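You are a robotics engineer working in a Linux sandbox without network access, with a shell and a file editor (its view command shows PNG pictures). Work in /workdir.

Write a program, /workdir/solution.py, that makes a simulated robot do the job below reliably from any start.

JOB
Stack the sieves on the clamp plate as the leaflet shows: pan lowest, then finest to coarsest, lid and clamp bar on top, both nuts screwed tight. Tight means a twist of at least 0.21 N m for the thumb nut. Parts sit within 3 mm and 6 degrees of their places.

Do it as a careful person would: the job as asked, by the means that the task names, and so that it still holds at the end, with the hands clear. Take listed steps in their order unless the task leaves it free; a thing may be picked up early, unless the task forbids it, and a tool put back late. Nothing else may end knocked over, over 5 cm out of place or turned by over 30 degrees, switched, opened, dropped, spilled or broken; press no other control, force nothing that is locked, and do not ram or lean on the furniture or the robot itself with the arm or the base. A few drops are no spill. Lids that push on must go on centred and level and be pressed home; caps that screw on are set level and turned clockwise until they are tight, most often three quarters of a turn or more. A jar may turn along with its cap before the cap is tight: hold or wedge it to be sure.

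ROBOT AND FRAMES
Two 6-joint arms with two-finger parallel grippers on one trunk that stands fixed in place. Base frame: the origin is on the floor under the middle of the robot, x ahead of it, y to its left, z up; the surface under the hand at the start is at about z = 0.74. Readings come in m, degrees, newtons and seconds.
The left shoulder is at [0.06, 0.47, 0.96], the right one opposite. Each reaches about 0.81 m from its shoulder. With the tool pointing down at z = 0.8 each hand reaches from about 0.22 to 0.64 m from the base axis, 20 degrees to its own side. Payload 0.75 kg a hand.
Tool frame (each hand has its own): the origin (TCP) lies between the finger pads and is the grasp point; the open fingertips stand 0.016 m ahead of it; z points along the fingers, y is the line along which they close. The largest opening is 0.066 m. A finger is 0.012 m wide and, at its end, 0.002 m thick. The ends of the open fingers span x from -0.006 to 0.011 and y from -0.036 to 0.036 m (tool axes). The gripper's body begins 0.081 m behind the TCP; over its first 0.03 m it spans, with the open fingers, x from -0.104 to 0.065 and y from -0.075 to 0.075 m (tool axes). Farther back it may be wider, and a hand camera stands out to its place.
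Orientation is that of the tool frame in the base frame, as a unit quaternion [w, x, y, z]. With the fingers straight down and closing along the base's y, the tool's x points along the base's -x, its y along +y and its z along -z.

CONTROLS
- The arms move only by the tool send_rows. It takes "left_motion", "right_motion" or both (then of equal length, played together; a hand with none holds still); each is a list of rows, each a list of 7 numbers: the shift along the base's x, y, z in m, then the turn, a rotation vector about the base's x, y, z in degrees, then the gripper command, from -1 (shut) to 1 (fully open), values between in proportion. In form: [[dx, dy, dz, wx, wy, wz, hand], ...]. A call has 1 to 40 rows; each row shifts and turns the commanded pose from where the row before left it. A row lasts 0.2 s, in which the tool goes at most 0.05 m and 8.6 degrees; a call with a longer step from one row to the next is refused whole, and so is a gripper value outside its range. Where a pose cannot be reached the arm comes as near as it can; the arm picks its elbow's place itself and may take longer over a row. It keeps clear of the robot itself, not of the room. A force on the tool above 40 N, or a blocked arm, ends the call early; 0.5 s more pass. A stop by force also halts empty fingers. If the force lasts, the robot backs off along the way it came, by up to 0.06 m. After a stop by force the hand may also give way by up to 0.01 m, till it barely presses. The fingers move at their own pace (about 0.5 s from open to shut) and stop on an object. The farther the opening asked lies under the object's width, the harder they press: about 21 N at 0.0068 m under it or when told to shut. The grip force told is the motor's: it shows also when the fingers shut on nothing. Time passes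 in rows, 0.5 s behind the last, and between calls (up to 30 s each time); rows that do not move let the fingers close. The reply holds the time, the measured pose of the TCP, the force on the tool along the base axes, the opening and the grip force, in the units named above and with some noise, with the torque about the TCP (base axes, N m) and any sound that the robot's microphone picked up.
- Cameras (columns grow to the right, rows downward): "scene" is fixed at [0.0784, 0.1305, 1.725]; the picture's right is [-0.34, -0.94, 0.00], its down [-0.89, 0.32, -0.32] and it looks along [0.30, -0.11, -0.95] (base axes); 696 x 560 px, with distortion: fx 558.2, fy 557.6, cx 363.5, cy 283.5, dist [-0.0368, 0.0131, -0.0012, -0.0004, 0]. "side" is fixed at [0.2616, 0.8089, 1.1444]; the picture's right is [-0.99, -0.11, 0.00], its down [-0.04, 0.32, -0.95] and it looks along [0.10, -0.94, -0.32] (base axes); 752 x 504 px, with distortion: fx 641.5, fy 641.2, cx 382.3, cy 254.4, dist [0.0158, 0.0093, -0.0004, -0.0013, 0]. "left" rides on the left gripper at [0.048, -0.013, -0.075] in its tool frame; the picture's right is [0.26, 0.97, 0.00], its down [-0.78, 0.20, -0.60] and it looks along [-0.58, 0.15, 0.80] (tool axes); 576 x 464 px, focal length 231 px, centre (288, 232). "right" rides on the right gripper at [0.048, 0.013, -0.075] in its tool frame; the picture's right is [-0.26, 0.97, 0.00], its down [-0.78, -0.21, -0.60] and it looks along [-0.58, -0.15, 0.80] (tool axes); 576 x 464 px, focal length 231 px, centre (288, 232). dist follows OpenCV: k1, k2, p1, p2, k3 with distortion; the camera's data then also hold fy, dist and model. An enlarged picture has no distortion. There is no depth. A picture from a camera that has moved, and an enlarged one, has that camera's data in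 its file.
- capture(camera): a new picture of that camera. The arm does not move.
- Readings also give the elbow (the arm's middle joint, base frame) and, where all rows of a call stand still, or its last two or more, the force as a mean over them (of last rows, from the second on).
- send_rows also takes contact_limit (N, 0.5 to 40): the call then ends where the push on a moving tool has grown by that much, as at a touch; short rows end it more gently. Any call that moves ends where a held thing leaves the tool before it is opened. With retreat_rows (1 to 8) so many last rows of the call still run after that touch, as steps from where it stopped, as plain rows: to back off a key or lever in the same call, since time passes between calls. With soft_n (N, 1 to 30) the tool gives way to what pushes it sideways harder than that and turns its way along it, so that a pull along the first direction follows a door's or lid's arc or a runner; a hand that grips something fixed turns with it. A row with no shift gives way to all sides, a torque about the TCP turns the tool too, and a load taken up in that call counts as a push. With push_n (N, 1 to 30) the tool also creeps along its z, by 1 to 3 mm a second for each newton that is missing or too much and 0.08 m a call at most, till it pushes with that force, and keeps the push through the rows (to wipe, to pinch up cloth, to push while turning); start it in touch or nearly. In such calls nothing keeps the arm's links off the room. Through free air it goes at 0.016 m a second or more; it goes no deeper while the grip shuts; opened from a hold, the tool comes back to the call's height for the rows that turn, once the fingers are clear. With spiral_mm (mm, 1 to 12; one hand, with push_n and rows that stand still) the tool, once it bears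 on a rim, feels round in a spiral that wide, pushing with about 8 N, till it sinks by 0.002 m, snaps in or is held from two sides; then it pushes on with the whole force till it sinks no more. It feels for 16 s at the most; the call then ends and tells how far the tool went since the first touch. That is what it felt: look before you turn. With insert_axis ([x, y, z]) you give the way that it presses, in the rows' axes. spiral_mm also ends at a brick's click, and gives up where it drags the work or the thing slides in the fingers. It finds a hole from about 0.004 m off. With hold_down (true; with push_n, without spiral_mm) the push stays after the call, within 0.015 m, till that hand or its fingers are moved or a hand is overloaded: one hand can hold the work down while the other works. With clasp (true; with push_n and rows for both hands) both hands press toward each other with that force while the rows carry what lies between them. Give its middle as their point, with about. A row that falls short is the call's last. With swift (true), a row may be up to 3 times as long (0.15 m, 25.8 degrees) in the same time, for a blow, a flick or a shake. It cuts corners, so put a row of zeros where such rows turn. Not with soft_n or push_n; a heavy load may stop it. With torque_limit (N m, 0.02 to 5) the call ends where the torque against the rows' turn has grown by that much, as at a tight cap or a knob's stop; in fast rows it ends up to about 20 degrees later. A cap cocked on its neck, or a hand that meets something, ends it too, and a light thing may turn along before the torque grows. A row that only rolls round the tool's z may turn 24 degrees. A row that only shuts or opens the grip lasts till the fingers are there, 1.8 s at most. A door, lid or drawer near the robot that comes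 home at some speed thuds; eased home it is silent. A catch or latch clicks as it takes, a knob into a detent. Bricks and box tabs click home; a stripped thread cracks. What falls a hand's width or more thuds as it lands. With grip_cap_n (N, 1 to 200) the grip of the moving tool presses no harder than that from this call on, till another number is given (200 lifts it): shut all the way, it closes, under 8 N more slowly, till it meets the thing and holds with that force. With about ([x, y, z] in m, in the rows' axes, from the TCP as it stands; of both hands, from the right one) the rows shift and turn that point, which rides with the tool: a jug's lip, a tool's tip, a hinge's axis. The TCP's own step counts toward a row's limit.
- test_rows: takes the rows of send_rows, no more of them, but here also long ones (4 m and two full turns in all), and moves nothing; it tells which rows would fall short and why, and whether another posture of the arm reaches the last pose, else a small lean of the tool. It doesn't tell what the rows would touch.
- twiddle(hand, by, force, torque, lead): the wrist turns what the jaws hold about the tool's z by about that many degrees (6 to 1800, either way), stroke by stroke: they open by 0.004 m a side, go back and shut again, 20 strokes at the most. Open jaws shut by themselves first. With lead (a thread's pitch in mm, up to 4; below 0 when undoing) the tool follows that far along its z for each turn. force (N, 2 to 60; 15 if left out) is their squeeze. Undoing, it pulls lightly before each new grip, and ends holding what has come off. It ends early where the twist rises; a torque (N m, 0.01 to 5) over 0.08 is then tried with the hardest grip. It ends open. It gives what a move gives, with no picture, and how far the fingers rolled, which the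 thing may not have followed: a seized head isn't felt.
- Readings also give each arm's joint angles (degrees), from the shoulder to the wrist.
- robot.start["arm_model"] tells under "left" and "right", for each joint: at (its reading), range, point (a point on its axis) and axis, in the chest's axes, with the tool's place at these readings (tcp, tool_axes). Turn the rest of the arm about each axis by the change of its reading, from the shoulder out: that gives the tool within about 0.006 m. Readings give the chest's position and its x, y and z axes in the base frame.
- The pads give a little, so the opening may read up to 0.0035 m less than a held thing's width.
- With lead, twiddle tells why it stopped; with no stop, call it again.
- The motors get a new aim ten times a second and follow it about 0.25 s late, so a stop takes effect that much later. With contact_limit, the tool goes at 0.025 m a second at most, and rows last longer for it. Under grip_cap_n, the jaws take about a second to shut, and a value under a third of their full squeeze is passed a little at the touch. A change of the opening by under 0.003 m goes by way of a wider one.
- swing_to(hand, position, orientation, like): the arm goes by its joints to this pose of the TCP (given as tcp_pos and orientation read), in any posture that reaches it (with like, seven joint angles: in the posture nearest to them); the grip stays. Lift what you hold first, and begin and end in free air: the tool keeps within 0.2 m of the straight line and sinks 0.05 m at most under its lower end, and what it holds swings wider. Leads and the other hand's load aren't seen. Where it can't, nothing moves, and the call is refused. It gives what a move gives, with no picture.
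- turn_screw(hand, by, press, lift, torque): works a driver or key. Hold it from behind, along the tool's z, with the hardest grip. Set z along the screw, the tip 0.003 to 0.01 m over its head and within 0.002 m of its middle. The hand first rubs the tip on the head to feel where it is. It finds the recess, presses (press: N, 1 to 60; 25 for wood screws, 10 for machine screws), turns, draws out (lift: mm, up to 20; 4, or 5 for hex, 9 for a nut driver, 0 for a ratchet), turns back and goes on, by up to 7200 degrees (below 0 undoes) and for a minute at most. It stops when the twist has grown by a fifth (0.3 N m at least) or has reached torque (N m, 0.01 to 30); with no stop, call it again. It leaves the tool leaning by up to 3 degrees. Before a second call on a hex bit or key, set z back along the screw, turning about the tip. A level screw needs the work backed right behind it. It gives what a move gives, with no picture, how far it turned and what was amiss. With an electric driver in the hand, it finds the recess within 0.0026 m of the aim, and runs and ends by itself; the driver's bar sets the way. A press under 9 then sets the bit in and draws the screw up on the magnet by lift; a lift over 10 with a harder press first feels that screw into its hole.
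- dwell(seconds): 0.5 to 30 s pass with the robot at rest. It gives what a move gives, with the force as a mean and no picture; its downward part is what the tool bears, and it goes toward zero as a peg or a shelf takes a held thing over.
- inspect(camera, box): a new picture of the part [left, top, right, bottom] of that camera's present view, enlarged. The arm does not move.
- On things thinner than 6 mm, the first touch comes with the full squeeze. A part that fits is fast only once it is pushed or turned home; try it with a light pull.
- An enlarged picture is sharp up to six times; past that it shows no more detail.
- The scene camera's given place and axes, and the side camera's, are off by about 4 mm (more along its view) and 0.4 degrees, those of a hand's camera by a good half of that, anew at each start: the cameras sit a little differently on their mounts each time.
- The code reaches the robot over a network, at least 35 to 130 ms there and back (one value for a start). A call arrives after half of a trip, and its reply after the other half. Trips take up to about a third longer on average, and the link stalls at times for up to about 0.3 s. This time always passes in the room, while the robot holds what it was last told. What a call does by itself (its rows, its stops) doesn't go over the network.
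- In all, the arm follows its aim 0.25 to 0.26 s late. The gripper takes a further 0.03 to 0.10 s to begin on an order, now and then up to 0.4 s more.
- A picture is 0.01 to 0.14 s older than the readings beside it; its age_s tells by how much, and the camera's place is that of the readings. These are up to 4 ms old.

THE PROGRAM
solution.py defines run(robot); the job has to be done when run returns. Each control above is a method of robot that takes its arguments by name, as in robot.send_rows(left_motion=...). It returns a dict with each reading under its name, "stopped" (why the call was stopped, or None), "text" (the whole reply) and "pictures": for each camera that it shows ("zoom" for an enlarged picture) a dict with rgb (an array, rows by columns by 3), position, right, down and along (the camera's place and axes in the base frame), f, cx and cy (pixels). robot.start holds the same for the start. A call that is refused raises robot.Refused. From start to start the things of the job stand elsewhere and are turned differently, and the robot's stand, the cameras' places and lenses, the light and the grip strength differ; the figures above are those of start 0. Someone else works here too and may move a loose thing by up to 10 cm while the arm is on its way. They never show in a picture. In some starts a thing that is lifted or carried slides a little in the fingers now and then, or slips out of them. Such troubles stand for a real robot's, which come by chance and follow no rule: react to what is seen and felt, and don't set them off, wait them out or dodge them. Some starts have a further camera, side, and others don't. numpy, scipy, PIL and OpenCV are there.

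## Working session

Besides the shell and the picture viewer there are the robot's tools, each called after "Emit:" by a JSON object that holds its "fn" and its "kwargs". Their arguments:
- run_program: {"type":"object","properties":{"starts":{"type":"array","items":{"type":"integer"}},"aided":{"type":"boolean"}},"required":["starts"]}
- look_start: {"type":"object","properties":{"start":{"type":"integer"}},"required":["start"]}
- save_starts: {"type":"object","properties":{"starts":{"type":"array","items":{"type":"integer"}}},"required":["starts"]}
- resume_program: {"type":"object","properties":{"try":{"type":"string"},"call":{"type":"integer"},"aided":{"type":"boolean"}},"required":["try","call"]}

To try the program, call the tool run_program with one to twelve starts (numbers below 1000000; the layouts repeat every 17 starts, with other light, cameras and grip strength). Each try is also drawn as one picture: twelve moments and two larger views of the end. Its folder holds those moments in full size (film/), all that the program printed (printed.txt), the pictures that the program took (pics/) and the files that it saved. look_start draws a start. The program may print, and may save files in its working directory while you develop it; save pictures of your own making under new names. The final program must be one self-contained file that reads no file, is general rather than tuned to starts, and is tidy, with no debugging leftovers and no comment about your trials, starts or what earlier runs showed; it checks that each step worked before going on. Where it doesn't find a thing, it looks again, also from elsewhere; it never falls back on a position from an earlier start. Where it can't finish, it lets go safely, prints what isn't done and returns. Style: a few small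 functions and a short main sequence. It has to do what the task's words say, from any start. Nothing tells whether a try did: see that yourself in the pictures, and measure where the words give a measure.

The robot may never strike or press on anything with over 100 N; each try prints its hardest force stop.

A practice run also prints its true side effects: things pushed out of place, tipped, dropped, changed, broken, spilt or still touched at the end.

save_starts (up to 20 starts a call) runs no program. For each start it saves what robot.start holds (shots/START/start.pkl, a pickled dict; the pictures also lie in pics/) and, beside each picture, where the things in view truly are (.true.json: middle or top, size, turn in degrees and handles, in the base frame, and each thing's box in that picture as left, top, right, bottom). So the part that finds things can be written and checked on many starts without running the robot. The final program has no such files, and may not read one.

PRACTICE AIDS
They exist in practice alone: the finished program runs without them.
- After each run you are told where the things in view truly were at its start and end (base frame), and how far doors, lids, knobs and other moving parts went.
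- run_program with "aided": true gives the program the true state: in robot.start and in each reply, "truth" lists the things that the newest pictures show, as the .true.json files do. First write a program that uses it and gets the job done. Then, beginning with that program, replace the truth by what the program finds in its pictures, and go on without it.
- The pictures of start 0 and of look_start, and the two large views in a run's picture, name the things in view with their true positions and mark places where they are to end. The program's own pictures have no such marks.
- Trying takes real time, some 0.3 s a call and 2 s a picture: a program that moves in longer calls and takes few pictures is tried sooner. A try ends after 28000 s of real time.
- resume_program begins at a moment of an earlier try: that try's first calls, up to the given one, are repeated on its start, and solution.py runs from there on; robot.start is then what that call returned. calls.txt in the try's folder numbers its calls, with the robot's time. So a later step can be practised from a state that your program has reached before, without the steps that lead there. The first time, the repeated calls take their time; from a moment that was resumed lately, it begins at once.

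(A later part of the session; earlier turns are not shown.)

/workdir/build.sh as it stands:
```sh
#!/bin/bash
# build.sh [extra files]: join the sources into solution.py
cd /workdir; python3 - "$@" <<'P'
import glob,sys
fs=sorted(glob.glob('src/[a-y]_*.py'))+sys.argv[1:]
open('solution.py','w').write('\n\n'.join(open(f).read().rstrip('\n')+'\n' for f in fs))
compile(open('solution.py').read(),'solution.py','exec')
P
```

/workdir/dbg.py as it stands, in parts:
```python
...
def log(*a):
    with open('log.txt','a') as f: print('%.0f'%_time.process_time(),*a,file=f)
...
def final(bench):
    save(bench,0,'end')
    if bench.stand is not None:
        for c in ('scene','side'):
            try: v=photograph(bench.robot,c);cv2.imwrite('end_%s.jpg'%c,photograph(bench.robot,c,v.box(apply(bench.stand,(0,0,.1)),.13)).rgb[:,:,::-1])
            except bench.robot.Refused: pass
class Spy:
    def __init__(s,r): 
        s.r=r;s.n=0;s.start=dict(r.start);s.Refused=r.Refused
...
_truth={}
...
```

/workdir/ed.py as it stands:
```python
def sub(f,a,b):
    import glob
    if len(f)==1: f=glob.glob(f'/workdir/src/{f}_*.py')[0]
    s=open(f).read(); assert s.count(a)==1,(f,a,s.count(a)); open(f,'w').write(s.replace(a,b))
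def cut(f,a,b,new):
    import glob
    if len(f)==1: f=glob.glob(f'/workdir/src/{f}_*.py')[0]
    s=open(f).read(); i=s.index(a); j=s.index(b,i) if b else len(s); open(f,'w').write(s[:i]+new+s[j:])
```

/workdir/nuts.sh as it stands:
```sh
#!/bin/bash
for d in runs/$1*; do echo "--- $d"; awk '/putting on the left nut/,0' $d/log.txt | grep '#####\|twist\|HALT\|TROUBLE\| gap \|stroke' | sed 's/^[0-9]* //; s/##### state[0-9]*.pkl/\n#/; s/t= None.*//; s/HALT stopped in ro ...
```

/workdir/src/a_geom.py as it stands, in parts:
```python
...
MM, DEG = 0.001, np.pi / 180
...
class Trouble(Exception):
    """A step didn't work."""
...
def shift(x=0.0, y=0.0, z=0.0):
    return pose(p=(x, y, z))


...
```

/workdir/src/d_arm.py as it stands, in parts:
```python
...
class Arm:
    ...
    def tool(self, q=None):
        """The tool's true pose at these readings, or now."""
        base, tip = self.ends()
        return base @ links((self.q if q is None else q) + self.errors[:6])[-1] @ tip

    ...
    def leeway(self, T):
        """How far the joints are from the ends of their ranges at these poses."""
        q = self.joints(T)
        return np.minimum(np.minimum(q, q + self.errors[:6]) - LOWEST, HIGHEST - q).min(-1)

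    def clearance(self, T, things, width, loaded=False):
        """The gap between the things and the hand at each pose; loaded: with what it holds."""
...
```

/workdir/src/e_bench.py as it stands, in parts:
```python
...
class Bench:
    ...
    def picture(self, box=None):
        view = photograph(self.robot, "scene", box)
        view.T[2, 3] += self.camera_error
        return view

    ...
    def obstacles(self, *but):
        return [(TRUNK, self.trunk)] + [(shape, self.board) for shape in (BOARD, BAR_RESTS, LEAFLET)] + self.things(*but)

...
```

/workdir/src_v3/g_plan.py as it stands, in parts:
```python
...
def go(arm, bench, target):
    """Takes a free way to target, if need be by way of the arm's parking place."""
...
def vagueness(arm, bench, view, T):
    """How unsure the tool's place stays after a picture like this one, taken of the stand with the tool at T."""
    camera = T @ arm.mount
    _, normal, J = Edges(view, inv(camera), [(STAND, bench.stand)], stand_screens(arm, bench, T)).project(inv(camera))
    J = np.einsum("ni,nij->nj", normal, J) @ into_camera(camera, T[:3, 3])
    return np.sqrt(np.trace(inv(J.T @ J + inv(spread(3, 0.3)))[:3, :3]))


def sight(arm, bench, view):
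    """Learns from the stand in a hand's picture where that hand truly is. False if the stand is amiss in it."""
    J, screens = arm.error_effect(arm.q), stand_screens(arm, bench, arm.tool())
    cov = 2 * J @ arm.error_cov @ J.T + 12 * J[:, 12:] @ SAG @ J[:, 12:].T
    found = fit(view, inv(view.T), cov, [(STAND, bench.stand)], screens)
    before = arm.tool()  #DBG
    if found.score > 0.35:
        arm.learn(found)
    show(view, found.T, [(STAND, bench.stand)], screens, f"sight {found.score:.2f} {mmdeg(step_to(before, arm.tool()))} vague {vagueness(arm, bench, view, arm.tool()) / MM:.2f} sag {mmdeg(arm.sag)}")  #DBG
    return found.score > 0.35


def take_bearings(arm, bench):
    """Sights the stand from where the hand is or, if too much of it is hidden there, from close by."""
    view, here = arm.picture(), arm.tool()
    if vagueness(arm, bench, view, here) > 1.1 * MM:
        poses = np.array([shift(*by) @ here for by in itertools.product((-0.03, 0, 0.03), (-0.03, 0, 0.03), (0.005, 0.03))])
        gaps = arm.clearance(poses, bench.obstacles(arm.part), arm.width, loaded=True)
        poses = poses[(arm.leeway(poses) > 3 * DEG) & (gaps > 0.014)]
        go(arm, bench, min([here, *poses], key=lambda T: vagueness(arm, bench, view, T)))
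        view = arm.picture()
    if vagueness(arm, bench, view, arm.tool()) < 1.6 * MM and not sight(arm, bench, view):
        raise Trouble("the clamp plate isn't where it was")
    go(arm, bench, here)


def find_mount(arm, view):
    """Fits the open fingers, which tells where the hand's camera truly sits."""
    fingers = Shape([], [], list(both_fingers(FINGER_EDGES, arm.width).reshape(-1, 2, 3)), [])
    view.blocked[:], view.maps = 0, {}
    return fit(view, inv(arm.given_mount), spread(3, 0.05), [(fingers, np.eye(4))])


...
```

```bash
cd /workdir; cat seaterr.py; python3 seaterr.py 042; ls runs/042_start132/pics | tail -8; ./nuts.sh 042 | cut -c1-600
```

```text
import sys,re,glob,pickle,numpy as np
np.set_printoptions(precision=1,suppress=True)
for d in sorted(sum([glob.glob(f'runs/{a}*') for a in sys.argv[1:]],[])):
    L=open(d+'/log.txt').read().split('\n')
    st=pickle.load(open(sorted(glob.glob(d+'/state*.pkl'),key=lambda f:int(re.findall(r'state(\d+)',f)[0]))[1],'rb'))['stand'][:3,3]*1000
    true=np.array([487+50*round((st[0]-487)/50),5+50*round((st[1]-5)/50),768]);off=st-true
    print(d,off);name=''
    vec=lambda s:np.array(list(map(float,s.split())))
    for i,l in enumerate(L):
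        if ' == ' in l: name=l.split('== ')[1]
        if ' above ' in l:
            j=i-1;c=np.zeros(3);sc=[]
            while 'ERR' not in L[j] and j>i-8:
                m=re.search(r'sight ([\d.]+) \[(.*?)\]',L[j])
                if m: c+=vec(m[2])[:3];sc.append(m[1])
                j-=1
            m=re.search(r'ERR.*?\[(.*?)\]',L[j]); n=0
            while ' down ' in L[i+1+n]: n+=1
            if m: e=vec(m[1])-off;print('  %-32s before %-18s after %-18s %s downs %d %s'%(name,e,e+c,sc,n,'STALL' if 'stalled' in L[i+2+n] else ''))
runs/042_start131 [  5.  -19.6   0. ]
  pan 1.97 right 45                before [-0.  -0.4 -0.1]   after [-0.  -0.4 -0.1]   [] downs 14 
  finest sieve 2.0 right 40        before [0.8 0.3 0.1]      after [0.8 0.3 0.1]      [] downs 7 
  fine sieve 1.65 right 20         before [-0.  -0.2  0.9]   after [-0.  -0.2  0.9]   [] downs 6 
  medium sieve 1.83 right 45       before [0.1 0.4 0.2]      after [0.1 0.4 0.2]      [] downs 6 
  coarse sieve 2.25 right 15       before [0.1 0.6 0.8]      after [0.1 0.6 0.8]      [] downs 11 
  coarsest sieve 0.88 right 60     before [ 0.3 -0.4  0. ]   after [ 0.3 -0.4  0. ]   [] downs 6 
  lid -0.7 left 10                 before [ 0.5 -0.1  0.8]   after [ 0.5 -0.1  0.8]   [] downs 5 
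  clamp bar 2.05 right 30          before [-0.9 -1.3  1. ]   after [-0.9 -1.3  1. ]   [] downs 13 
  left nut 2.04 right 25           before [ 1.1  0.9 -0.6]   after [ 1.1  0.9 -0.6]   [] downs 4 
  right nut 2.18 right 10          before [ 0.2 -0.  -0.2]   after [ 0.2 -0.  -0.2]   [] downs 4 
runs/042_start132 [  6.4 -10.4   0. ]
  pan 1.98 right 45                before [ 0.4 -0.4 -0. ]   after [ 0.4 -0.4  0. ]   [] downs 8 
  finest sieve 2.02 right 40       before [ 0.5 -0.4  0.4]   after [ 0.5 -0.4  0.4]   [] downs 5 
  fine sieve 2.09 right 30         before [ 0.6  0.1 -0.1]   after [ 0.6  0.1 -0.1]   [] downs 7 
  medium sieve 1.87 right 45       before [ 0.7 -0.3 -0.5]   after [ 0.7 -0.3 -0.5]   [] downs 5 
  coarse sieve 2.12 right 20       before [-0.1 -0.3 -0.3]   after [-0.1 -0.3 -0.3]   [] downs 5 
  coarsest sieve 2.25 right 30     before [ 0.6 -0.  -0.1]   after [ 0.6 -0.  -0.1]   [] downs 7 
  lid 1.46 left 60                 before [-0.4 -0.2  0.9]   after [-0.4 -0.2  0.9]   [] downs 6 
  clamp bar 1.96 right 40          before [0.1 0.4 0.5]      after [0.1 0.4 0.5]      [] downs 14 
  left nut 1.96 right 30           before [0.6 0.4 0.4]      after [0.6 0.4 0.4]      [] downs 6 
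  right nut 2.24 right 20          before [ 0.5  0.1 -0.4]   after [ 0.5  0.1 -0.4]   [] downs 9 
runs/042_start133 [0.7 1.5 0. ]
  pan 1.97 right 45                before [-0.1 -0.7  0.5]   after [-0.1 -0.7  0.5]   [] downs 7 
  finest sieve 2.06 right 40       before [ 0.5 -0.5  0.2]   after [ 0.5 -0.5  0.2]   [] downs 9 
  fine sieve 1.98 right 40         before [1.1 0.1 1.9]      after [1.1 0.1 1.9]      [] downs 7 
  medium sieve 2.02 left 35        before [ 1.1 -0.3 -0.5]   after [ 1.1 -0.3 -0.5]   [] downs 4 
  coarse sieve 2.15 left 35        before [ 1.   0.1 -0.1]   after [ 1.   0.1 -0.1]   [] downs 4 
  coarsest sieve 2.03 left 35      before [ 0.7 -0.8 -0.5]   after [ 0.7 -0.8 -0.5]   [] downs 9 
  lid 2.04 left 35                 before [0.1 0.3 0.1]      after [0.1 0.3 0.1]      [] downs 12 
  clamp bar 1.77 left 55           before [ 0.1 -0.2 -0.4]   after [ 0.1 -0.2 -0.4]   [] downs 21 
  left nut 2.11 left 35            before [-0.1 -0.8  0. ]   after [-0.1 -0.8  0. ]   [] downs 8 
  right nut 2.05 right 30          before [ 0.7 -0.5  0.1]   after [ 0.7 -0.5  0.1]   [] downs 8 
runs/042_start134 [5.1 4.1 0. ]
  pan 1.95 right 45                before [ 1.  -0.3 -0.4]   after [ 1.  -0.3 -0.4]   [] downs 6 
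  finest sieve 2.03 right 40       before [ 0.3 -0.8  1.1]   after [ 0.3 -0.8  1.1]   [] downs 13 
  fine sieve 2.13 left 40          before [ 1.9  0.3 -1.9]   after [ 1.9  0.3 -1.9]   [] downs 5 
  medium sieve 2.08 left 25        before [ 0.   0.  -0.2]   after [ 0.   0.  -0.2]   [] downs 3 
  coarse sieve 2.04 right 25       before [ 0.4 -1.1 -1.4]   after [ 0.4 -1.1 -1.4]   [] downs 11 
  coarsest sieve 2.12 left 25      before [ 0.6 -0.6  0.2]   after [ 0.6 -0.6  0.2]   [] downs 5 
  lid 2.14 left 30                 before [ 0.3 -0.5  0.5]   after [ 0.3 -0.5  0.5]   [] downs 7 
  clamp bar 1.98 left 40           before [-0.1 -0.9  0.3]   after [-0.1 -0.9  0.3]   [] downs 17 
  left nut 2.17 left 20            before [ 0.2 -0.8 -0.8]   after [ 0.2 -0.8 -0.8]   [] downs 6 
  right nut 2.11 right 20          before [-0.5 -0.2 -0.2]   after [-0.5 -0.2 -0.2]   [] downs 7 
runs/042_start135 [-0.5  3.4  0. ]
  pan 1.96 left 45                 before [-0.4  0.2 -0.8]   after [-0.4  0.2 -0.8]   [] downs 5 
  finest sieve 2.02 right 40       before [0.6 0.5 0.4]      after [0.6 0.5 0.4]      [] downs 7 
  fine sieve 2.13 left 40          before [ 0.3 -0.5 -0.2]   after [ 0.3 -0.5 -0.2]   [] downs 9 
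  medium sieve 1.6 left 30         before [ 0.3  0.3 -0.2]   after [ 0.3  0.3 -0.2]   [] downs 6 
  coarse sieve 2.12 right 25       before [ 0.6 -0.2 -0.5]   after [ 0.6 -0.2 -0.5]   [] downs 7 
  coarsest sieve 2.14 left 30      before [-0.3 -0.9  0.2]   after [-0.3 -0.9  0.2]   [] downs 8 
  lid 2.11 left 30                 before [0.1 0.1 1.2]      after [0.1 0.1 1.2]      [] downs 7 
  clamp bar 1.97 left 40           before [-0.8  0.1 -0.1]   after [-0.8  0.1 -0.1]   [] downs 16 
  left nut 2.13 left 20            before [ 0.8 -0.7  1. ]   after [ 0.8 -0.7  1. ]   [] downs 5 
  right nut 2.07 right 20          before [ 0.7  0.8 -0. ]   after [0.7 0.8 0. ]      [] downs 5 
runs/042_start136 [8.  6.6 0. ]
  pan 1.99 right 45                before [ 0.4  0.3 -0.4]   after [ 0.4  0.3 -0.4]   [] downs 5 
  finest sieve 1.97 right 45       before [-0.4  0.   0.9]   after [-0.4  0.   0.9]   [] downs 6 
  fine sieve 2.04 right 30         before [-0.  -0.2 -0.6]   after [-0.  -0.2 -0.6]   [] downs 9 
  medium sieve 2.01 left 35        before [-0.  -0.1 -0.4]   after [-0.  -0.1 -0.4]   [] downs 4 
  coarse sieve 2.26 right 25       before [0.7 0.  0.1]      after [0.7 0.  0.1]      [] downs 6 
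  coarsest sieve 2.05 left 35      before [-0.   0.2  0.4]   after [-0.   0.2  0.4]   [] downs 5 
  lid 2.02 left 35                 before [0.1 0.  0.5]      after [0.1 0.  0.5]      [] downs 4 
  clamp bar 2.03 right 35          before [-0.  -1.6  0.6]   after [-0.  -1.6  0.6]   [] downs 9 
  left nut 2.07 left 35            before [-0.1 -0.5 -0.5]   after [-0.1 -0.5 -0.5]   [] downs 5 
  right nut 2.08 right 15          before [ 0.1 -0.4 -0.5]   after [ 0.1 -0.4 -0.5]   [] downs 7 
runs/042_start137 [0.3 6.4 0. ]
  pan 1.98 right 45                before [-0.9 -0.8  0.4]   after [-0.9 -0.8  0.4]   [] downs 7 
  finest sieve 1.99 right 40       before [-0.1 -4.1  2.2]   after [-0.1 -4.1  2.2]   [] downs 7 
  fine sieve 2.04 right 30         before [ 2.7 -6.7  1.5]   after [ 2.7 -6.7  1.5]   [] downs 9 
  medium sieve 2.19 right 20       before [ 0.8 -4.6 -0.3]   after [ 0.8 -4.6 -0.3]   [] downs 5 
  coarse sieve 2.27 right 20       before [ 0.8 -4.1  0.2]   after [ 0.8 -4.1  0.2]   [] downs 5 
  coarsest sieve 2.07 left 40      before [ 0.9 -5.1  0.7]   after [ 0.9 -5.1  0.7]   [] downs 5 
  lid 2.0 left 40                  before [ 0.5 -5.3  0.9]   after [ 0.5 -5.3  0.9]   [] downs 9 
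  clamp bar 2.07 right 30          before [ 1.  -5.1 -1.6]   after [ 1.  -5.1 -1.6]   [] downs 10 
runs/042_start138 [ 3.6 -0.7  0. ]
  pan 2.03 right 45                before [0.4 0.3 1.1]      after [0.4 0.3 1.1]      [] downs 8 
  finest sieve 2.02 right 40       before [ 0.5  0.4 -0.8]   after [ 0.5  0.4 -0.8]   [] downs 5 
  fine sieve 2.13 left 40          before [ 0.5 -0.3 -0.1]   after [ 0.5 -0.3 -0.1]   [] downs 7 
  medium sieve 2.05 left 25        before [-0.1 -0.4 -0.1]   after [-0.1 -0.4 -0.1]   [] downs 6 
  coarse sieve 2.23 right 30       before [ 0.  -0.3 -1. ]   after [ 0.  -0.3 -1. ]   [] downs 9 
  coarsest sieve 2.13 left 30      before [-0.2 -0.6 -0.5]   after [-0.2 -0.6 -0.5]   [] downs 8 
  lid 2.07 left 30                 before [-0.4 -0.3  0.4]   after [-0.4 -0.3  0.4]   [] downs 11 
  clamp bar 1.97 left 40           before [ 0.6 -0.1  0.1]   after [ 0.6 -0.1  0.1]   [] downs 11 
  left nut 2.11 left 20            before [ 0.4 -0.2 -0.5]   after [ 0.4 -0.2 -0.5]   [] downs 8 
  right nut 2.02 right 25          before [ 0.2  0.5 -0.4]   after [ 0.2  0.5 -0.4]   [] downs 6 
runs/042_start139 [-0.7 13.   0. ]
  pan 1.97 left 45                 before [-0.2 -0.1 -0.4]   after [-0.2 -0.1 -0.4]   [] downs 5 
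  finest sieve 2.01 right 40       before [ 0.2 -0.3  0.4]   after [ 0.2 -0.3  0.4]   [] downs 6 
  fine sieve 2.08 right 40         before [0.5 0.6 1.6]      after [0.5 0.6 1.6]      [] downs 9 
  medium sieve 2.0 left 35         before [ 0.   0.3 -0.4]   after [ 0.   0.3 -0.4]   [] downs 8 
  coarse sieve 2.03 right 35       before [-0.1  0.4  2. ]   after [-0.1  0.4  2. ]   [] downs 8 
  coarsest sieve 2.1 left 35       before [ 0.9 -0.1 -0.5]   after [ 0.9 -0.1 -0.5]   [] downs 7 
  lid 2.06 left 35                 before [ 0.4 -0.1  3. ]   after [ 0.4 -0.1  3. ]   [] downs 12 
  clamp bar 1.46 right 55          before [ 0.3  0.6 -0.3]   after [ 0.3  0.6 -0.3]   [] downs 15 
  left nut 2.07 left 30            before [-0.3  0.  -0.3]   after [-0.3  0.  -0.3]   [] downs 8 
  right nut 2.04 right 30          before [2.6 0.2 1.2]      after [2.6 0.2 1.2]      [] downs 5 
runs/042_start140 [1.9 1.3 0. ]
  pan 1.97 left 45                 before [ 0.2  0.2 -0.4]   after [ 0.2  0.2 -0.4]   [] downs 4 
  finest sieve 2.0 right 40        before [ 0.3 -0.2  0.4]   after [ 0.3 -0.2  0.4]   [] downs 9 
  fine sieve 0.92 right 35         before [ 2.1  0.1 -0. ]   after [2.1 0.1 0. ]      [] downs 6 
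  medium sieve 1.39 left 40        before [ 0.6 -0.3  0.9]   after [ 0.6 -0.3  0.9]   [] downs 13 
  coarse sieve 2.13 right 35       before [ 0.7  0.2 -0.2]   after [ 0.7  0.2 -0.2]   [] downs 6 
  coarsest sieve 2.09 left 35      before [ 0.1 -0.5 -0.3]   after [ 0.1 -0.5 -0.3]   [] downs 12 
  lid 2.04 left 35                 before [ 1.  -0.7  0.1]   after [ 1.  -0.7  0.1]   [] downs 4 
  clamp bar 1.73 left 55           before [-0.2  0.1  0. ]   after [-0.2  0.1  0. ]   [] downs 11 
  left nut 2.19 left 30            before [-0.4 -0.4  0.5]   after [-0.4 -0.4  0.5]   [] downs 7 
  right nut 2.03 right 30          before [0.2 0.1 0.1]      after [0.2 0.1 0.1]      [] downs 9 
runs/042_start141 [-1.5 13.9  0. ]
  pan 1.99 right 45                before [ 1.4 -0.2 -0.3]   after [ 1.4 -0.2 -0.3]   [] downs 6 
  finest sieve 1.94 right 45       before [ 0.5 -0.2 -0.4]   after [ 0.5 -0.2 -0.4]   [] downs 7 
  fine sieve 2.03 right 30         before [ 0.8 -1.4  5.1]   after [ 0.8 -1.4  5.1]   [] downs 4 
  medium sieve 1.98 left 40        before [ 0.4 -0.5 -0.7]   after [ 0.4 -0.5 -0.7]   [] downs 5 
  coarse sieve 2.21 right 20       before [-0.2  0.3 -0.3]   after [-0.2  0.3 -0.3]   [] downs 5 
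  coarsest sieve 2.09 left 35      before [ 0.1 -1.  -0. ]   after [ 0.1 -1.   0. ]   [] downs 13 
  lid 2.02 left 35                 before [-0.6 -0.6  0.6]   after [-0.6 -0.6  0.6]   [] downs 10 
  clamp bar 2.03 right 35          before [ 0.2 -0.2 -0.8]   after [ 0.2 -0.2 -0.8]   [] downs 13 
  left nut 2.1 left 30             before [ 0.3  0.3 -0.6]   after [ 0.3  0.3 -0.6]   [] downs 5 
  right nut 2.28 right 20          before [ 0.2 -0.7 -0.6]   after [ 0.2 -0.7 -0.6]   [] downs 4 
runs/042_start142 [-5.3 -1.3  0. ]
  pan 2.03 right 45                before [ 0.3  0.6 -0.2]   after [ 0.3  0.6 -0.2]   [] downs 8 
  finest sieve 2.01 right 40       before [0.5 0.3 1.1]      after [0.5 0.3 1.1]      [] downs 10 
  fine sieve 2.0 right 35          before [ 0.7 -0.2  0.3]   after [ 0.7 -0.2  0.3]   [] downs 6 
  medium sieve 1.85 left 45        before [ 0.5 -0.4  0.4]   after [ 0.5 -0.4  0.4]   [] downs 9 
  coarse sieve 2.12 right 30       before [-0.3  0.4  1.3]   after [-0.3  0.4  1.3]   [] downs 8 
  coarsest sieve 1.95 left 50      before [ 0.  -2.2 -0.4]   after [ 0.  -2.2 -0.4]   [] downs 5 
  lid 1.94 left 50                 before [-0.8  0.5  0.2]   after [-0.8  0.5  0.2]   [] downs 7 
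  clamp bar 1.86 right 50          before [ 0.3 -0.4 -0.1]   after [ 0.3 -0.4 -0.1]   [] downs 12 
  left nut 1.95 right 45           before [-0.1  0.7  0.5]   after [-0.1  0.7  0.5]   [] downs 14 STALL
  left nut 1.95 right 45           before [-0.1  0.3 -0. ]   after [-0.1  0.3  0. ]   [] downs 7 STALL
  left nut 1.95 right 45           before [-0.3  0.7 -0.1]   after [-0.3  0.7 -0.1]   [] downs 7 
  right nut 2.03 right 25          before [1.2 0.6 0.9]      after [1.2 0.6 0.9]      [] downs 8 
931_scene.json
931_scene.png
932_zoom.json
932_zoom.png
933_side.json
933_side.png
934_zoom.json
934_zoom.png
--- runs/042_start131

#  left nut  stroke right 18 35. [0.4 0.3 7.2]7.5 [0.8 0.1 6.5]6.6 [0.6 0.1 5.6]5.7 [0.7 -0.0 4.9]4.8 [0.8 0.4 4.0]4.0 [0.5 0.2 3.4]3.1 [0.6 0.1 2.3]2.2 [1.0 0.3 1.5]1.3 
#  right nut t= 1142.4 23:19:54 stroke right 26 20.0 [-0.1 0.2 7.0]7.4 [0.1 0.1 6.0]6.1 [0.3 0.4 4.8]4.8 [0.5 0.3 3.2]3.5 [0.2 0.2 2.1]2.2 [0.3 -0.0 0.7]0.9 
# snugging the right nut  stroke right 27 20.0 twist 0.22 [-0.2 0.2 0.5]0.9 twist 0.22 [-0.1 0.3 0.2]0.9 twist 0.22 [0.3 0.0 0.0]0.9 twist 0.22 [0.0 -0.1 -0.1]0.9 twist 0.22 [0.2 0.2 -0.3]0.9 twist 0.22 [-0.1 0.1 -0.3]0.9 twist 0.22 [0.0 0.1 -0.6]0.9 twist 0.22 [0.1 0.1 -0.7]0.9 twist 0.22 T3 [-0.0 0.1 -0.4]0.9 
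# tightening the left nut  stroke right 18 35. twist 0.22 [0.7 0.1 1.2]1.0 twist 0.22 [0.5 0.1 1.2]1.0 twist 0.22 [0.3 -0.0 0.7]1.0 twist 0.22 [0.6 0.3 0.8]1.0 twist 0.22 [0.5 0.3 0.1]1.0 twist 0.22 [0.3 0.2 0.4]1.0 twist 0.22 [0.4 0.4 0.3]1.0 twist 0.22 [0.7 0.4 0.1]1.0 twist 0.22 T3 [-0.9 0.6 0.2]1.0 twist 0.28 T3 [-0.8 0.6 0.3]1.0 twist 0.34 T4 [-0.7 0.5 0.3]1.0 
# tightening the right nut  stroke right 27 20.0 twist 0.22 T3 [0.1 0.5 -0.4]0.9 twist 0.28 T3 [-0.0 0.5 0.0]0.9 twist 0.34 T8 [0.1 0.3 -0.5]0.9 
# end  
--- runs/042_start132

#  left nut  stroke right 17 45.0 [-0.5 0.4 7.0]7.5 [-0.9 -0.2 6.1]6.7 [-1.1 -0.1 5.3]5.9 [-1.5 0.0 4.6]5.0 [-1.4 -0.2 3.9]4.2 [-1.8 -0.0 3.2]3.4 [-1.6 -0.1 2.4]2.5 [-1.6 0.1 1.8]1.7 [-1.6 0.2 0.8]0.9 
#  right nut  stroke right 26 35. [0.3 0.1 7.4]7.4 [0.9 0.0 5.9]6.1 [0.8 -0.3 4.6]4.8 [0.8 -0.0 3.4]3.5 [0.9 -0.4 2.2]2.2 [1.0 -0.4 0.9]0.9 
# snugging the right nut  stroke right 26 35. twist 0.22 [0.3 -0.2 0.7]0.9 twist 0.22 [0.6 -0.3 0.5]0.9 twist 0.22 [0.2 -0.4 0.2]0.9 twist 0.22 [0.3 -0.5 0.1]0.9 twist 0.22 [0.5 -0.6 -0.1]0.9 twist 0.22 [0.2 -0.3 -0.3]0.9 twist 0.22 [-0.2 -0.5 -0.6]0.9 twist 0.22 T3 [-0.1 -0.6 -0.4]0.9 
# tightening the left nut  stroke right 15 40.0 twist 0.22 [1.9 -0.5 0.8]0.9 twist 0.22 [1.5 -0.3 0.9]0.9 twist 0.22 [1.7 -0.5 0.4]0.9 twist 0.22 [1.5 0.2 0.3]0.9 twist 0.22 [1.5 -0.0 0.4]0.9 twist 0.22 [-0.5 1.0 -0.1]0.9 twist 0.22 [-0.8 0.9 -0.1]0.9 twist 0.22 [0.1 0.7 -0.4]0.9 twist 0.22 [-0.0 0.8 -0.1]0.9 twist 0.22 [-0.1 0.9 -0.3]0.9 twist 0.22 [0.3 0.9 -0.3]0.9 twist 0.22 T2 [-0.9 1.1 0.1]0.9 twist 0.28 T2 [-0.8 1.1 0.0]0.9 twist 0.34 T3 [-1.0 1.3 0.2]0.9 
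# tightening the right nut  stroke right 26 35. twist 0.22 T8 [0.3 0.0 -0.3]0.9 twist 0.28 T3 [0.5 -0.3 -0.2]0.9 twist 0.34 T3 [0.4 -0.0 -0.3]0.9 
# end  
--- runs/042_start133

#  left nut  TROUBLE the clamp plate isn't where it was attempt>put_on>place>seat>take_bearings stroke left 17 40.0 TROUBLE the clamp plate isn't where it was attempt>put_on>run_down>reach_nut>take_bearings stroke left 17 40.0 TROUBLE the clamp plate isn't where it was attempt>put_on>run_down>reach_nut>take_bearings stroke left 17 40.0 [-0.2 -0.1 7.0]7.5 [-0.6 -0.1 6.3]6.6 [-0.7 0.2 5.6]5.8 [-0.5 -0.1 4.8]5.0 [-0.5 -0.1 4.2]4.1 [-0.6 -0.1 3.5]3.3 [-0.7 -0.0 2.4]2.5 [-0.8 -0.3 1.8]1.6 
#  right nut t= 1132.6 23:20:17 stroke right 18 45.0 [0.9 0.1 7.3]7.5 [1.1 -0.6 6.2]6.6 [1.0 -0.5 6.0]5.8 [0.9 -0.4 4.9]4.9 [1.0 -0.6 4.1]4.0 [0.8 -0.6 3.4]3.1 [0.7 -0.5 2.6]2.2 [1.1 -0.4 2.0]1.3 
# snugging the right nut t= 1485.1 23:30:16 stroke right 18 45.0 twist 0.22 [0.3 0.1 1.6]1.0 twist 0.22 [0.9 -0.3 1.4]1.0 twist 0.22 [0.7 -0.2 1.3]1.0 twist 0.22 [1.0 -0.4 0.8]1.0 twist 0.22 [0.9 -0.1 0.9]1.0 twist 0.22 [1.0 -0.2 0.7]1.0 twist 0.22 [1.2 -0.3 0.4]1.0 twist 0.22 [1.4 -0.1 0.3]1.0 twist 0.22 [1.2 -0.2 -0.1]1.0 twist 0.22 [1.1 -0.3 0.1]1.0 twist 0.22 [1.5 -0.2 -0.3]1.0 twist 0.22 [1.2 -0.4 -0.4]1.0 twist 0.22 T4 [0.8 -0.2 -0.6]1.0 
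# tightening the left nut  stroke left 17 40.0 twist 0.22 [-0.0 -0.2 1.3]1.1 twist 0.22 [-0.3 -0.1 1.2]1.1 twist 0.22 [0.3 -0.6 0.5]1.1 twist 0.22 [0.2 -0.1 0.8]1.1 twist 0.22 [0.5 -0.3 0.5]1.1 twist 0.22 [-0.0 0.2 0.4]1.1 twist 0.22 [0.5 -0.6 0.0]1.1 twist 0.22 [0.4 -0.6 -0.2]1.1 twist 0.22 T8 [0.8 -0.6 -0.0]1.1 twist 0.28 [0.1 -0.1 -0.1]1.1 twist 0.28 T2 [1.6 -0.0 -0.2]1.1 twist 0.34 [0.0 0.1 -0.1]1.1 twist 0.34 [0.3 0.1 0.0]1.1 twist 0.34 T3 [1.2 -0.2 -0.2]1.1 
# tightening the right nut  stroke right 18 45.0 twist 0.22 T4 [1.7 -0.2 -0.4]1.0 twist 0.28 T4 [1.7 0.0 -0.4]1.0 twist 0.34 T4 [1.7 -0.2 -0.6]1.0 
# end  
--- runs/042_start134

#  left nut  stroke left 23 35. [0.5 -0.2 6.6]7.5 [-0.4 -1.1 5.1]6.4 [-0.3 -0.7 4.0]5.2 [-0.1 -0.7 3.3]4.1 [-0.3 -1.0 1.8]2.9 [-0.4 -0.6 0.9]1.8 
#  right nut t= 1085.3 23:21:17 stroke right 21 35. [-0.2 0.0 7.1]7.5 [-0.1 0.3 6.3]6.5 [-0.0 0.4 5.2]5.4 [-0.2 0.3 3.8]4.4 [-0.0 0.2 2.8]3.3 [0.3 0.3 1.7]2.3 [0.3 0.4 0.8]1.3 
# snugging the right nut t= 1406.4 23:30:01 stroke right 21 35. twist 0.22 [0.1 -0.1 0.1]0.9 twist 0.22 [0.6 0.0 -0.6]0.9 twist 0.22 [0.0 -0.1 -0.3]0.9 twist 0.22 [0.1 -0.0 -0.6]0.9 twist 0.22 [-0.4 -0.5 -0.5]0.9 twist 0.22 [0.1 -0.3 -0.8]0.9 twist 0.22 T6 [-0.1 -0.7 -0.7]0.9 
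# tightening the left nut  stroke left 23 35. twist 0.22 [0.2 0.4 0.4]1.0 twist 0.22 [0.6 -0.1 -0.1]1.0 twist 0.22 [0.3 -0.2 -0.2]1.0 twist 0.22 [0.3 -0.1 -0.4]1.0 twist 0.22 [0.4 0.3 -0.7]1.0 twist 0.22 T12 [0.4 0.2 -0.6]1.0 twist 0.28 T4 [1.2 -0.3 -0.6]1.0 twist 0.34 T4 [1.0 0.1 -0.7]1.0 
# tightening the right nut  stroke right 21 35. twist 0.22 T7 [-0.2 -0.1 -0.5]0.9 twist 0.28 [-0.1 0.0 -0.8]0.9 twist 0.28 T3 [-0.3 -0.4 -0.5]0.9 twist 0.34 T3 [-0.1 -0.2 -1.0]0.9 
# end  
--- runs/042_start135

#  left nut  stroke left 22 35. [0.4 -0.5 7.3]7.5 [0.2 -0.4 6.2]6.4 [0.1 -0.3 4.7]5.3 [0.1 0.0 3.6]4.2 [-0.2 -0.1 2.5]3.1 [0.1 -0.0 1.3]2.0 [0.3 0.1 0.3]0.9 
#  right nut  stroke right 21 35. [0.7 0.6 7.2]7.5 [1.9 -0.3 5.8]6.5 [2.1 -0.5 5.0]5.4 [1.8 -0.3 3.8]4.4 [2.0 -0.7 2.7]3.3 [1.4 -0.3 2.0]2.3 [1.1 -0.0 1.0]1.3 
# snugging the right nut t= 1261.4 23:26:29 stroke right 21 35. twist 0.22 [0.6 -0.0 0.1]0.9 twist 0.22 [0.6 0.1 -0.2]0.9 twist 0.22 [0.6 -0.4 -0.2]0.9 twist 0.22 [0.6 -0.2 -0.6]0.9 twist 0.22 T6 [0.4 -0.3 -0.7]0.9 
# tightening the left nut  stroke left 22 35. twist 0.22 [0.1 0.0 0.4]0.9 twist 0.22 [0.1 -0.1 0.1]0.9 twist 0.22 [0.2 0.1 -0.3]0.9 twist 0.22 [0.4 -0.5 -0.5]0.9 twist 0.22 T7 [0.3 -0.3 -0.3]0.9 twist 0.28 T3 [0.6 -0.1 -0.4]0.9 twist 0.34 T4 [0.4 -0.1 -0.2]0.9 
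# tightening the right nut  stroke right 21 35. twist 0.22 T7 [-0.1 -0.1 -0.4]0.9 twist 0.28 T7 [-0.0 -0.1 -0.5]0.9 twist 0.34 [0.3 0.1 -0.5]0.9 twist 0.34 T8 [0.2 0.0 -0.5]0.9 
# end  
--- runs/042_start136

#  left nut  TROUBLE the clamp plate isn't where it was attempt>put_on>place>seat>take_bearings stroke left 20 40.0 TROUBLE the clamp plate isn't where it was attempt>put_on>run_down>reach_nut>take_bearings stroke left 20 40.0 [0.5 -0.3 6.9]7.4 [-0.9 -0.6 6.4]6.4 [-0.7 -0.9 5.6]5.4 [-0.8 -0.7 4.7]4.5 [-1.0 -1.1 3.3]3.5 [-0.6 -1.0 2.8]2.5 [-0.7 -1.2 1.7]1.5 
#  right nut t= 1068.5 23:21:03 stroke right 27 35. [-0.0 -0.3 7.1]7.5 [0.8 -0.3 5.6]6.1 [0.8 -0.0 4.2]4.8 [0.8 -0.0 3.2]3.4 [0.8 -0.1 2.2]2.0 
# snugging the right nut t= 1351.5 23:28:49 stroke right 27 35. twist 0.22 [0.3 0.1 1.2]1.1 twist 0.22 [0.6 -0.2 0.9]1.1 twist 0.22 [0.5 0.1 0.7]1.1 twist 0.22 [0.7 0.0 0.7]1.1 twist 0.22 [0.2 -0.1 0.6]1.1 twist 0.22 [0.4 -0.2 0.2]1.1 twist 0.22 [0.6 0.2 0.2]1.1 twist 0.22 [0.7 0.1 -0.3]1.1 twist 0.22 [0.6 0.3 -0.1]1.1 twist 0.22 [1.1 0.2 -0.5]1.1 twist 0.22 [0.7 0.1 -0.6]1.1 twist 0.22 [0.6 0.3 -0.6]1.1 twist 0.22 [0.7 0.0 -0.7]1.1 twist 0.22 T4 [0.1 0.2 -0.8]1.1 
# tightening the left nut  stroke left 20 40.0 twist 0.22 [0.2 -0.4 1.1]1.2 twist 0.22 [0.1 -0.2 0.9]1.2 twist 0.22 [0.1 -0.3 0.9]1.2 twist 0.22 [0.1 -0.2 0.5]1.2 twist 0.22 [0.4 -0.6 0.3]1.2 twist 0.22 [0.3 -0.1 0.3]1.2 twist 0.22 [0.7 -0.8 -0.1]1.2 twist 0.22 [0.6 -0.6 -0.1]1.2 twist 0.22 T5 [1.7 -0.0 -0.3]1.2 twist 0.28 T5 [1.7 0.0 -0.4]1.2 twist 0.34 T6 [1.5 0.1 -0.4]1.2 
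# tightening the right nut  stroke right 27 35. twist 0.22 T4 [0.3 0.3 -0.8]1.1 twist 0.28 T4 [0.2 0.3 -0.8]1.1 twist 0.34 T4 [0.2 -0.1 -0.7]1.1 
# end  
--- runs/042_start137

#  left nut  TROUBLE the clamp plate isn't where it was attempt>put_on>place>seat>take_bearings TROUBLE the clamp plate isn't where it was attempt>put_on>place>seat>take_bearings TROUBLE the clamp plate isn't where it was attempt>put_on>place>seat>take_bearings TROUBLE the clamp plate isn't where it was attempt>put_on>place>seat>take_bearings TROUBLE the clamp plate isn't where it was attempt>put_on>place>seat>take_bearings TROUBLE the clamp plate isn't where it was attempt>put_on>place>seat>take_bearings 
# end  
--- runs/042_start138

#  left nut  stroke left 22 35. [0.7 -0.4 7.5]7.5 [-0.2 -0.6 6.3]6.4 [-0.3 -0.6 5.1]5.3 [-0.2 -0.8 3.9]4.2 [-0.3 -0.3 3.0]3.1 [-0.2 -0.8 1.9]2.0 [-0.2 -0.5 0.4]0.9 
#  right nut  stroke right 20 35. [0.4 0.0 6.8]7.5 [1.3 -0.2 5.6]6.5 [1.1 0.0 4.8]5.5 [0.6 -0.0 4.1]4.5 [1.1 0.0 2.7]3.5 [0.9 0.0 1.9]2.5 [1.0 -0.1 1.0]1.5 
# snugging the right nut t= 1267.7 23:28:21 stroke right 20 35. twist 0.22 [1.0 0.1 0.4]0.9 twist 0.22 [1.0 -0.0 0.2]0.9 twist 0.22 [1.1 -0.3 0.1]0.9 twist 0.22 [1.0 0.0 0.0]0.9 twist 0.22 [1.0 -0.0 -0.2]0.9 twist 0.22 [1.4 -0.2 -0.2]0.9 twist 0.22 T5 [0.3 -0.0 -0.3]0.9 
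# tightening the left nut  stroke left 23 35. twist 0.22 [0.2 -0.1 0.3]0.9 twist 0.22 [0.4 -0.3 -0.2]0.9 twist 0.22 [0.7 -0.6 -0.5]0.9 twist 0.22 [0.6 -0.5 -0.5]0.9 twist 0.22 T5 [0.3 -0.3 -0.4]0.9 twist 0.28 [0.4 -0.0 -0.6]0.9 twist 0.28 T7 [0.5 -0.2 -0.6]0.9 twist 0.34 [0.2 0.1 -0.4]0.9 twist 0.34 T8 [0.3 -0.1 -0.4]0.9 
# tightening the right nut  stroke right 20 35. twist 0.22 T4 [-0.0 0.2 -0.6]0.9 twist 0.28 T4 [-0.1 -0.1 -0.3]0.9 twist 0.34 T4 [0.3 0.1 -0.3]0.9 
# end  
--- runs/042_start139

#  left nut  stroke left 17 40.0 TROUBLE the clamp plate isn't where it was attempt>put_on>run_down>reach_nut>take_bearings stroke left 17 40.0 TROUBLE the clamp plate isn't where it was attempt>put_on>run_down>reach_nut>take_bearings stroke left 17 40.0 [0.5 -0.5 7.1]7.5 [0.1 -0.4 6.0]6.7 [0.1 -0.4 5.3]5.8 [0.0 -0.6 4.3]5.0 [0.0 -0.7 3.7]4.2 [-0.1 -0.3 3.1]3.3 [-0.1 -0.5 2.4]2.5 [-0.1 -0.4 1.6]1.7 
#  right nut t= 1145.4 23:23:22 stroke right 16 40.0 [1.1 0.2 8.6]7.5 [1.6 -0.5 7.6]6.7 [1.6 -0.7 7.1]6.0 [1.7 -0.3 6.2]5.2 [1.5 -0.4 5.4]4.4 [1.4 -0.6 4.7]3.6 [1.8 -0.6 3.9]2.8 [1.6 -0.8 3.2]2.0 [1.4 -0.7 2.4]1.3 
# snugging the right nut t= 1528.8 23:32:57 stroke right 16 40.0 twist 0.22 [1.8 -0.8 2.0]1.0 twist 0.22 [2.1 -1.0 1.6]1.0 twist 0.22 [2.0 -0.5 1.4]1.0 twist 0.22 [2.3 -0.4 1.4]1.0 twist 0.22 [3.0 -0.9 1.1]1.0 twist 0.22 [3.3 -0.7 1.1]1.0 twist 0.22 [3.3 -1.0 0.6]1.0 twist 0.22 [3.3 -1.0 0.7]1.0 twist 0.22 [3.2 -0.8 0.4]1.0 twist 0.22 T5 [2.9 -0.7 0.5]1.0 
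# tightening the left nut  stroke left 19 45.0 twist 0.22 [-2.0 0.8 1.1]1.1 twist 0.22 [-1.3 0.5 0.8]1.1 twist 0.22 [-1.6 0.8 0.7]1.1 twist 0.22 [-1.5 0.7 0.4]1.1 twist 0.22 [-1.8 1.0 0.2]1.1 twist 0.22 [-1.3 0.9 -0.1]1.1 twist 0.22 [-1.6 0.8 -0.1]1.1 twist 0.22 [-1.3 0.9 -0.1]1.1 twist 0.22 T4 [-0.7 1.4 -0.2]1.1 twist 0.28 [-1.6 1.1 -0.2]1.1 twist 0.28 [-1.3 1.0 -0.5]1.1 twist 0.28 [-1.2 1.1 -0.6]1.1 twist 0.28 T3 [-1.0 1.5 -0.2]1.1 twist 0.34 [-1.3 1.1 -0.5]1.1 twist 0.34 [-1.0 1.1 -0.6]1.1 twist 0.34 T3 [-0.8 1.5 -0.2]1.1 
# tightening the right nut  stroke right 15 40.0 twist 0.22 T5 [-0.7 1.9 0.5]1.0 twist 0.28 T5 [-0.6 2.1 0.6]1.0 twist 0.34 [0.2 1.2 0.4]1.0 twist 0.34 T7 [-0.5 1.8 0.6]1.0 
# end  
--- runs/042_start140

#  left nut  stroke left 18 40.0 TROUBLE the clamp plate isn't where it was attempt>put_on>run_down>reach_nut>take_bearings stroke left 18 40.0 TROUBLE the clamp plate isn't where it was attempt>put_on>run_down>reach_nut>take_bearings stroke left 18 40.0 TROUBLE the clamp plate isn't where it was attempt>put_on>run_down>reach_nut>take_bearings stroke left 18 40.0 [-0.2 0.1 7.6]7.5 [-0.4 -0.0 6.6]6.6 [-0.2 -0.1 6.1]5.7 [-0.3 -0.1 5.2]4.8 [-0.3 -0.2 4.3]3.9 [-0.2 0.1 3.6]3.1 [-0.7 -0.2 3.0]2.2 [-0.4 0.1 2.4]1.3 
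#  right nut t= 1152.3 23:22:59 stroke right 17 40.0 [0.9 0.4 7.4]7.5 [1.8 0.0 6.9]6.7 [1.8 -0.0 5.9]5.8 [1.5 -0.1 5.1]5.0 [1.6 0.0 4.7]4.2 [1.9 -0.1 3.9]3.3 [1.6 -0.1 2.9]2.5 [1.6 -0.1 2.3]1.7 
# snugging the right nut t= 1492.1 23:31:06 stroke right 17 40.0 twist 0.22 [1.2 -0.0 1.8]1.1 twist 0.22 [1.5 0.2 1.6]1.1 twist 0.22 [2.3 -0.3 1.2]1.1 twist 0.22 [2.2 -0.2 1.0]1.1 twist 0.22 [2.5 -0.2 1.0]1.1 twist 0.22 [2.9 -0.4 0.6]1.1 twist 0.22 [2.8 -0.5 0.7]1.1 twist 0.22 [3.7 -0.5 0.2]1.1 twist 0.22 [3.5 -0.5 0.2]1.1 twist 0.22 [3.8 -0.4 -0.0]1.1 twist 0.22 [3.8 -0.5 -0.4]1.1 twist 0.22 [3.8 -0.5 -0.4]1.1 twist 0.22 T5 [3.2 -0.6 -0.5]1.1 
# tightening the left nut  stroke left 18 40.0 twist 0.22 [0.3 -0.3 1.6]1.0 twist 0.22 [0.1 0.4 1.5]1.0 twist 0.22 [-0.3 0.5 1.6]1.0 twist 0.22 [0.1 -0.2 1.1]1.0 twist 0.22 [0.0 -0.0 1.0]1.0 twist 0.22 [-0.1 0.2 0.8]1.0 twist 0.22 [-0.4 0.6 0.6]1.0 twist 0.22 [-0.3 0.6 0.4]1.0 twist 0.22 T5 [0.7 -0.0 0.2]1.0 twist 0.28 [0.1 -0.1 0.4]1.0 twist 0.28 [0.1 0.0 0.2]1.0 twist 0.28 T5 [0.4 -0.1 0.0]1.0 twist 0.34 [0.0 0.3 -0.0]1.0 twist 0.34 T3 [0.4 0.2 -0.0]1.0 
# tightening the right nut  stroke right 17 40.0 twist 0.22 T6 [1.1 0.9 -0.4]1.1 twist 0.28 T6 [1.2 1.1 -0.7]1.1 twist 0.34 T5 [1.3 0.9 -0.6]1.1 
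# end  
--- runs/042_start141

#  left nut  stroke left 18 40.0 [0.6 -0.8 6.7]7.5 [-0.4 -0.3 6.2]6.6 [-0.5 -0.2 5.5]5.7 [-0.4 0.1 4.7]4.8 [-0.1 -0.7 3.8]3.9 [-0.5 0.0 3.1]3.1 [-0.3 -0.6 2.0]2.2 [-0.5 0.1 1.6]1.3 
#  right nut t= 994.5 23:18:27 stroke right 27 35. [0.5 0.1 6.4]7.4 [0.8 0.1 5.3]6.1 [0.8 0.0 3.9]4.7 [1.2 -0.2 2.5]3.3 [1.1 0.1 1.2]2.0 
# snugging the right nut t= 1277.1 23:26:39 stroke right 27 35. twist 0.22 [-1.9 2.2 0.4]1.1 twist 0.22 [-2.0 2.1 -0.2]1.1 twist 0.22 [-1.5 2.0 -0.1]1.1 twist 0.22 [-1.6 2.2 -0.1]1.1 twist 0.22 [-1.2 2.0 -0.5]1.1 twist 0.22 [-1.2 2.1 -0.6]1.1 twist 0.22 [-1.1 1.9 -1.0]1.1 twist 0.22 [-0.9 2.1 -1.1]1.1 twist 0.22 [-1.3 2.1 -1.2]1.1 twist 0.22 T3 [-1.3 1.9 -1.3]1.1 
# tightening the left nut  stroke left 18 40.0 twist 0.22 [-0.2 -0.2 0.7]1.1 twist 0.22 [-0.5 -0.1 0.7]1.1 twist 0.22 [-0.1 -0.0 0.5]1.1 twist 0.22 [-0.0 0.1 0.1]1.1 twist 0.22 [-0.2 0.1 0.3]1.1 twist 0.22 [-0.3 0.3 0.0]1.1 twist 0.22 [0.2 -0.3 -0.4]1.1 twist 0.22 [0.2 -0.1 -0.3]1.1 twist 0.22 T6 [0.6 0.4 -0.3]1.1 twist 0.28 [0.3 -0.2 -0.7]1.1 twist 0.28 T3 [1.0 0.2 -0.5]1.1 twist 0.34 T4 [0.8 0.3 -0.4]1.1 
# tightening the right nut  stroke right 27 35. twist 0.22 T3 [-0.3 0.7 -1.0]1.1 twist 0.28 T3 [-0.1 0.1 -0.9]1.1 twist 0.34 [0.5 0.3 -1.2]1.1 twist 0.34 T3 [0.2 0.3 -1.0]1.1 
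# end  
--- runs/042_start142

#  left nut  stroke left 13 50.0 [0.2 -0.1 8.4]7.5 [-0.1 -1.3 7.9]6.9 [-0.1 -1.1 7.2]6.2 [0.0 -1.3 6.8]5.6 [0.0 -1.5 6.1]5.0 [0.1 -1.4 5.4]4.4 [0.1 -1.0 4.7]3.7 [0.0 -0.7 4.1]3.1 [-0.4 -0.4 3.7]2.5 [-0.1 -1.1 2.9]1.9 [0.2 -1.4 2.1]1.2 
#  right nut t= 1130.6 23:23:14 stroke right 19 35. [-0.3 0.3 7.7]7.5 [0.3 0.6 6.7]6.5 [0.2 0.2 5.9]5.6 [0.1 0.4 4.9]4.7 [-0.0 0.6 4.2]3.7 [0.0 0.3 2.9]2.8 [0.0 0.3 2.3]1.9 [0.2 0.4 1.3]0.9 
# snugging the right nut  stroke right 19 35. twist 0.22 [-0.1 0.3 1.2]0.9 twist 0.22 [0.1 0.4 1.3]0.9 twist 0.22 [-0.1 0.1 0.9]0.9 twist 0.22 [0.5 0.3 0.7]0.9 twist 0.22 [0.6 -0.1 0.7]0.9 twist 0.22 [0.5 0.1 0.2]0.9 twist 0.22 [0.6 0.2 0.2]0.9 twist 0.22 [0.8 0.1 0.0]0.9 twist 0.22 [0.7 0.3 -0.1]0.9 twist 0.22 T6 [0.4 -0.1 0.3]0.9 
# tightening the left nut  stroke left 13 50.0 twist 0.22 [0.5 -0.9 1.9]1.0 twist 0.22 [0.8 -1.2 1.3]1.0 twist 0.22 [0.6 -0.9 1.5]1.0 twist 0.22 [0.8 -0.8 1.3]1.0 twist 0.22 [1.0 -1.0 1.1]1.0 twist 0.22 T7 [1.4 0.2 1.1]1.0 twist 0.28 [1.2 -0.2 1.1]1.0 twist 0.28 T5 [1.6 0.2 1.0]1.0 twist 0.34 [1.0 -0.1 1.3]1.0 twist 0.34 [0.8 -0.2 1.0]1.0 twist 0.34 T5 [2.2 0.4 0.8]1.0 
# tightening the right nut  stroke right 19 35. twist 0.22 T6 [-0.2 -0.0 0.1]0.9 twist 0.28 T6 [-0.3 0.2 0.1]0.9 twist 0.34 T5 [-0.0 0.1 0.1]0.9 
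# end  
```

```bash
cd /workdir; grep -h "TEXT" runs/04[012]*/log.txt | sed -E 's/^[0-9]+ TEXT [0-9]+ //; s/[-0-9.]+/N/g' | cut -c1-140 | sort | uniq -c | sort -rn | head -14
python3 - <<'P'
from ed import *
cut('g','def take_bearings','def find_mount','''def take_bearings(arm, bench):
    """Sights the stand from where the hand is or, if too little of it shows there, from close by."""
    view, here = arm.picture(), arm.tool()
    if vagueness(arm, bench, view, here) < 1.1 * MM and sight(arm, bench, view):
        return
    poses = np.array([shift(x, y, z) @ here for x in (-0.03, 0, 0.03) for y in (-0.03, 0, 0.03) for z in (0.005, 0.03)])
    gaps = arm.clearance(poses, bench.obstacles(arm.part), arm.width, loaded=True)
    poses = poses[(arm.leeway(poses) > 3 * DEG) & (gaps > 0.014)]
    go(arm, bench, min(poses, key=lambda T: vagueness(arm, bench, view, T), default=here))
    view = arm.picture()
    if vagueness(arm, bench, view, arm.tool()) < 1.6 * MM and not sight(arm, bench, view):
        raise Trouble("the clamp plate isn't where it was")
    go(arm, bench, here)


''')
sub('g','f"sight {found.score:.2f} ','f"sight {found.score:.2f} n{found.count} ')
sub('dbg.py','''            except bench.robot.Refused: pass
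class Spy''','''            except bench.robot.Refused: pass
            log('FINAL',c,[(t['name'],t['centre'],t.get('tilt')) for t in _truth.get('now') or [] if 'centre' in t])
class Spy''')
P
./build.sh dbg.py
```

```text
    140 ['stopped in row N (right hand): the torque grew by the amount asked; the commanded pose is now the measured one']
     89 ['stopped in row N (left hand): the torque grew by the amount asked; the commanded pose is now the measured one']
      4 ['stopped in row N (left hand): the held thing left the tool; the commanded pose is now the measured one']
      3 ['stopped in row N (right hand): the held thing left the tool; the commanded pose is now the measured one']
      1 ['left hand out of reach, approached as far as the arm can: row N (row N: the arm is stretched; short by N m and N degrees)']
```

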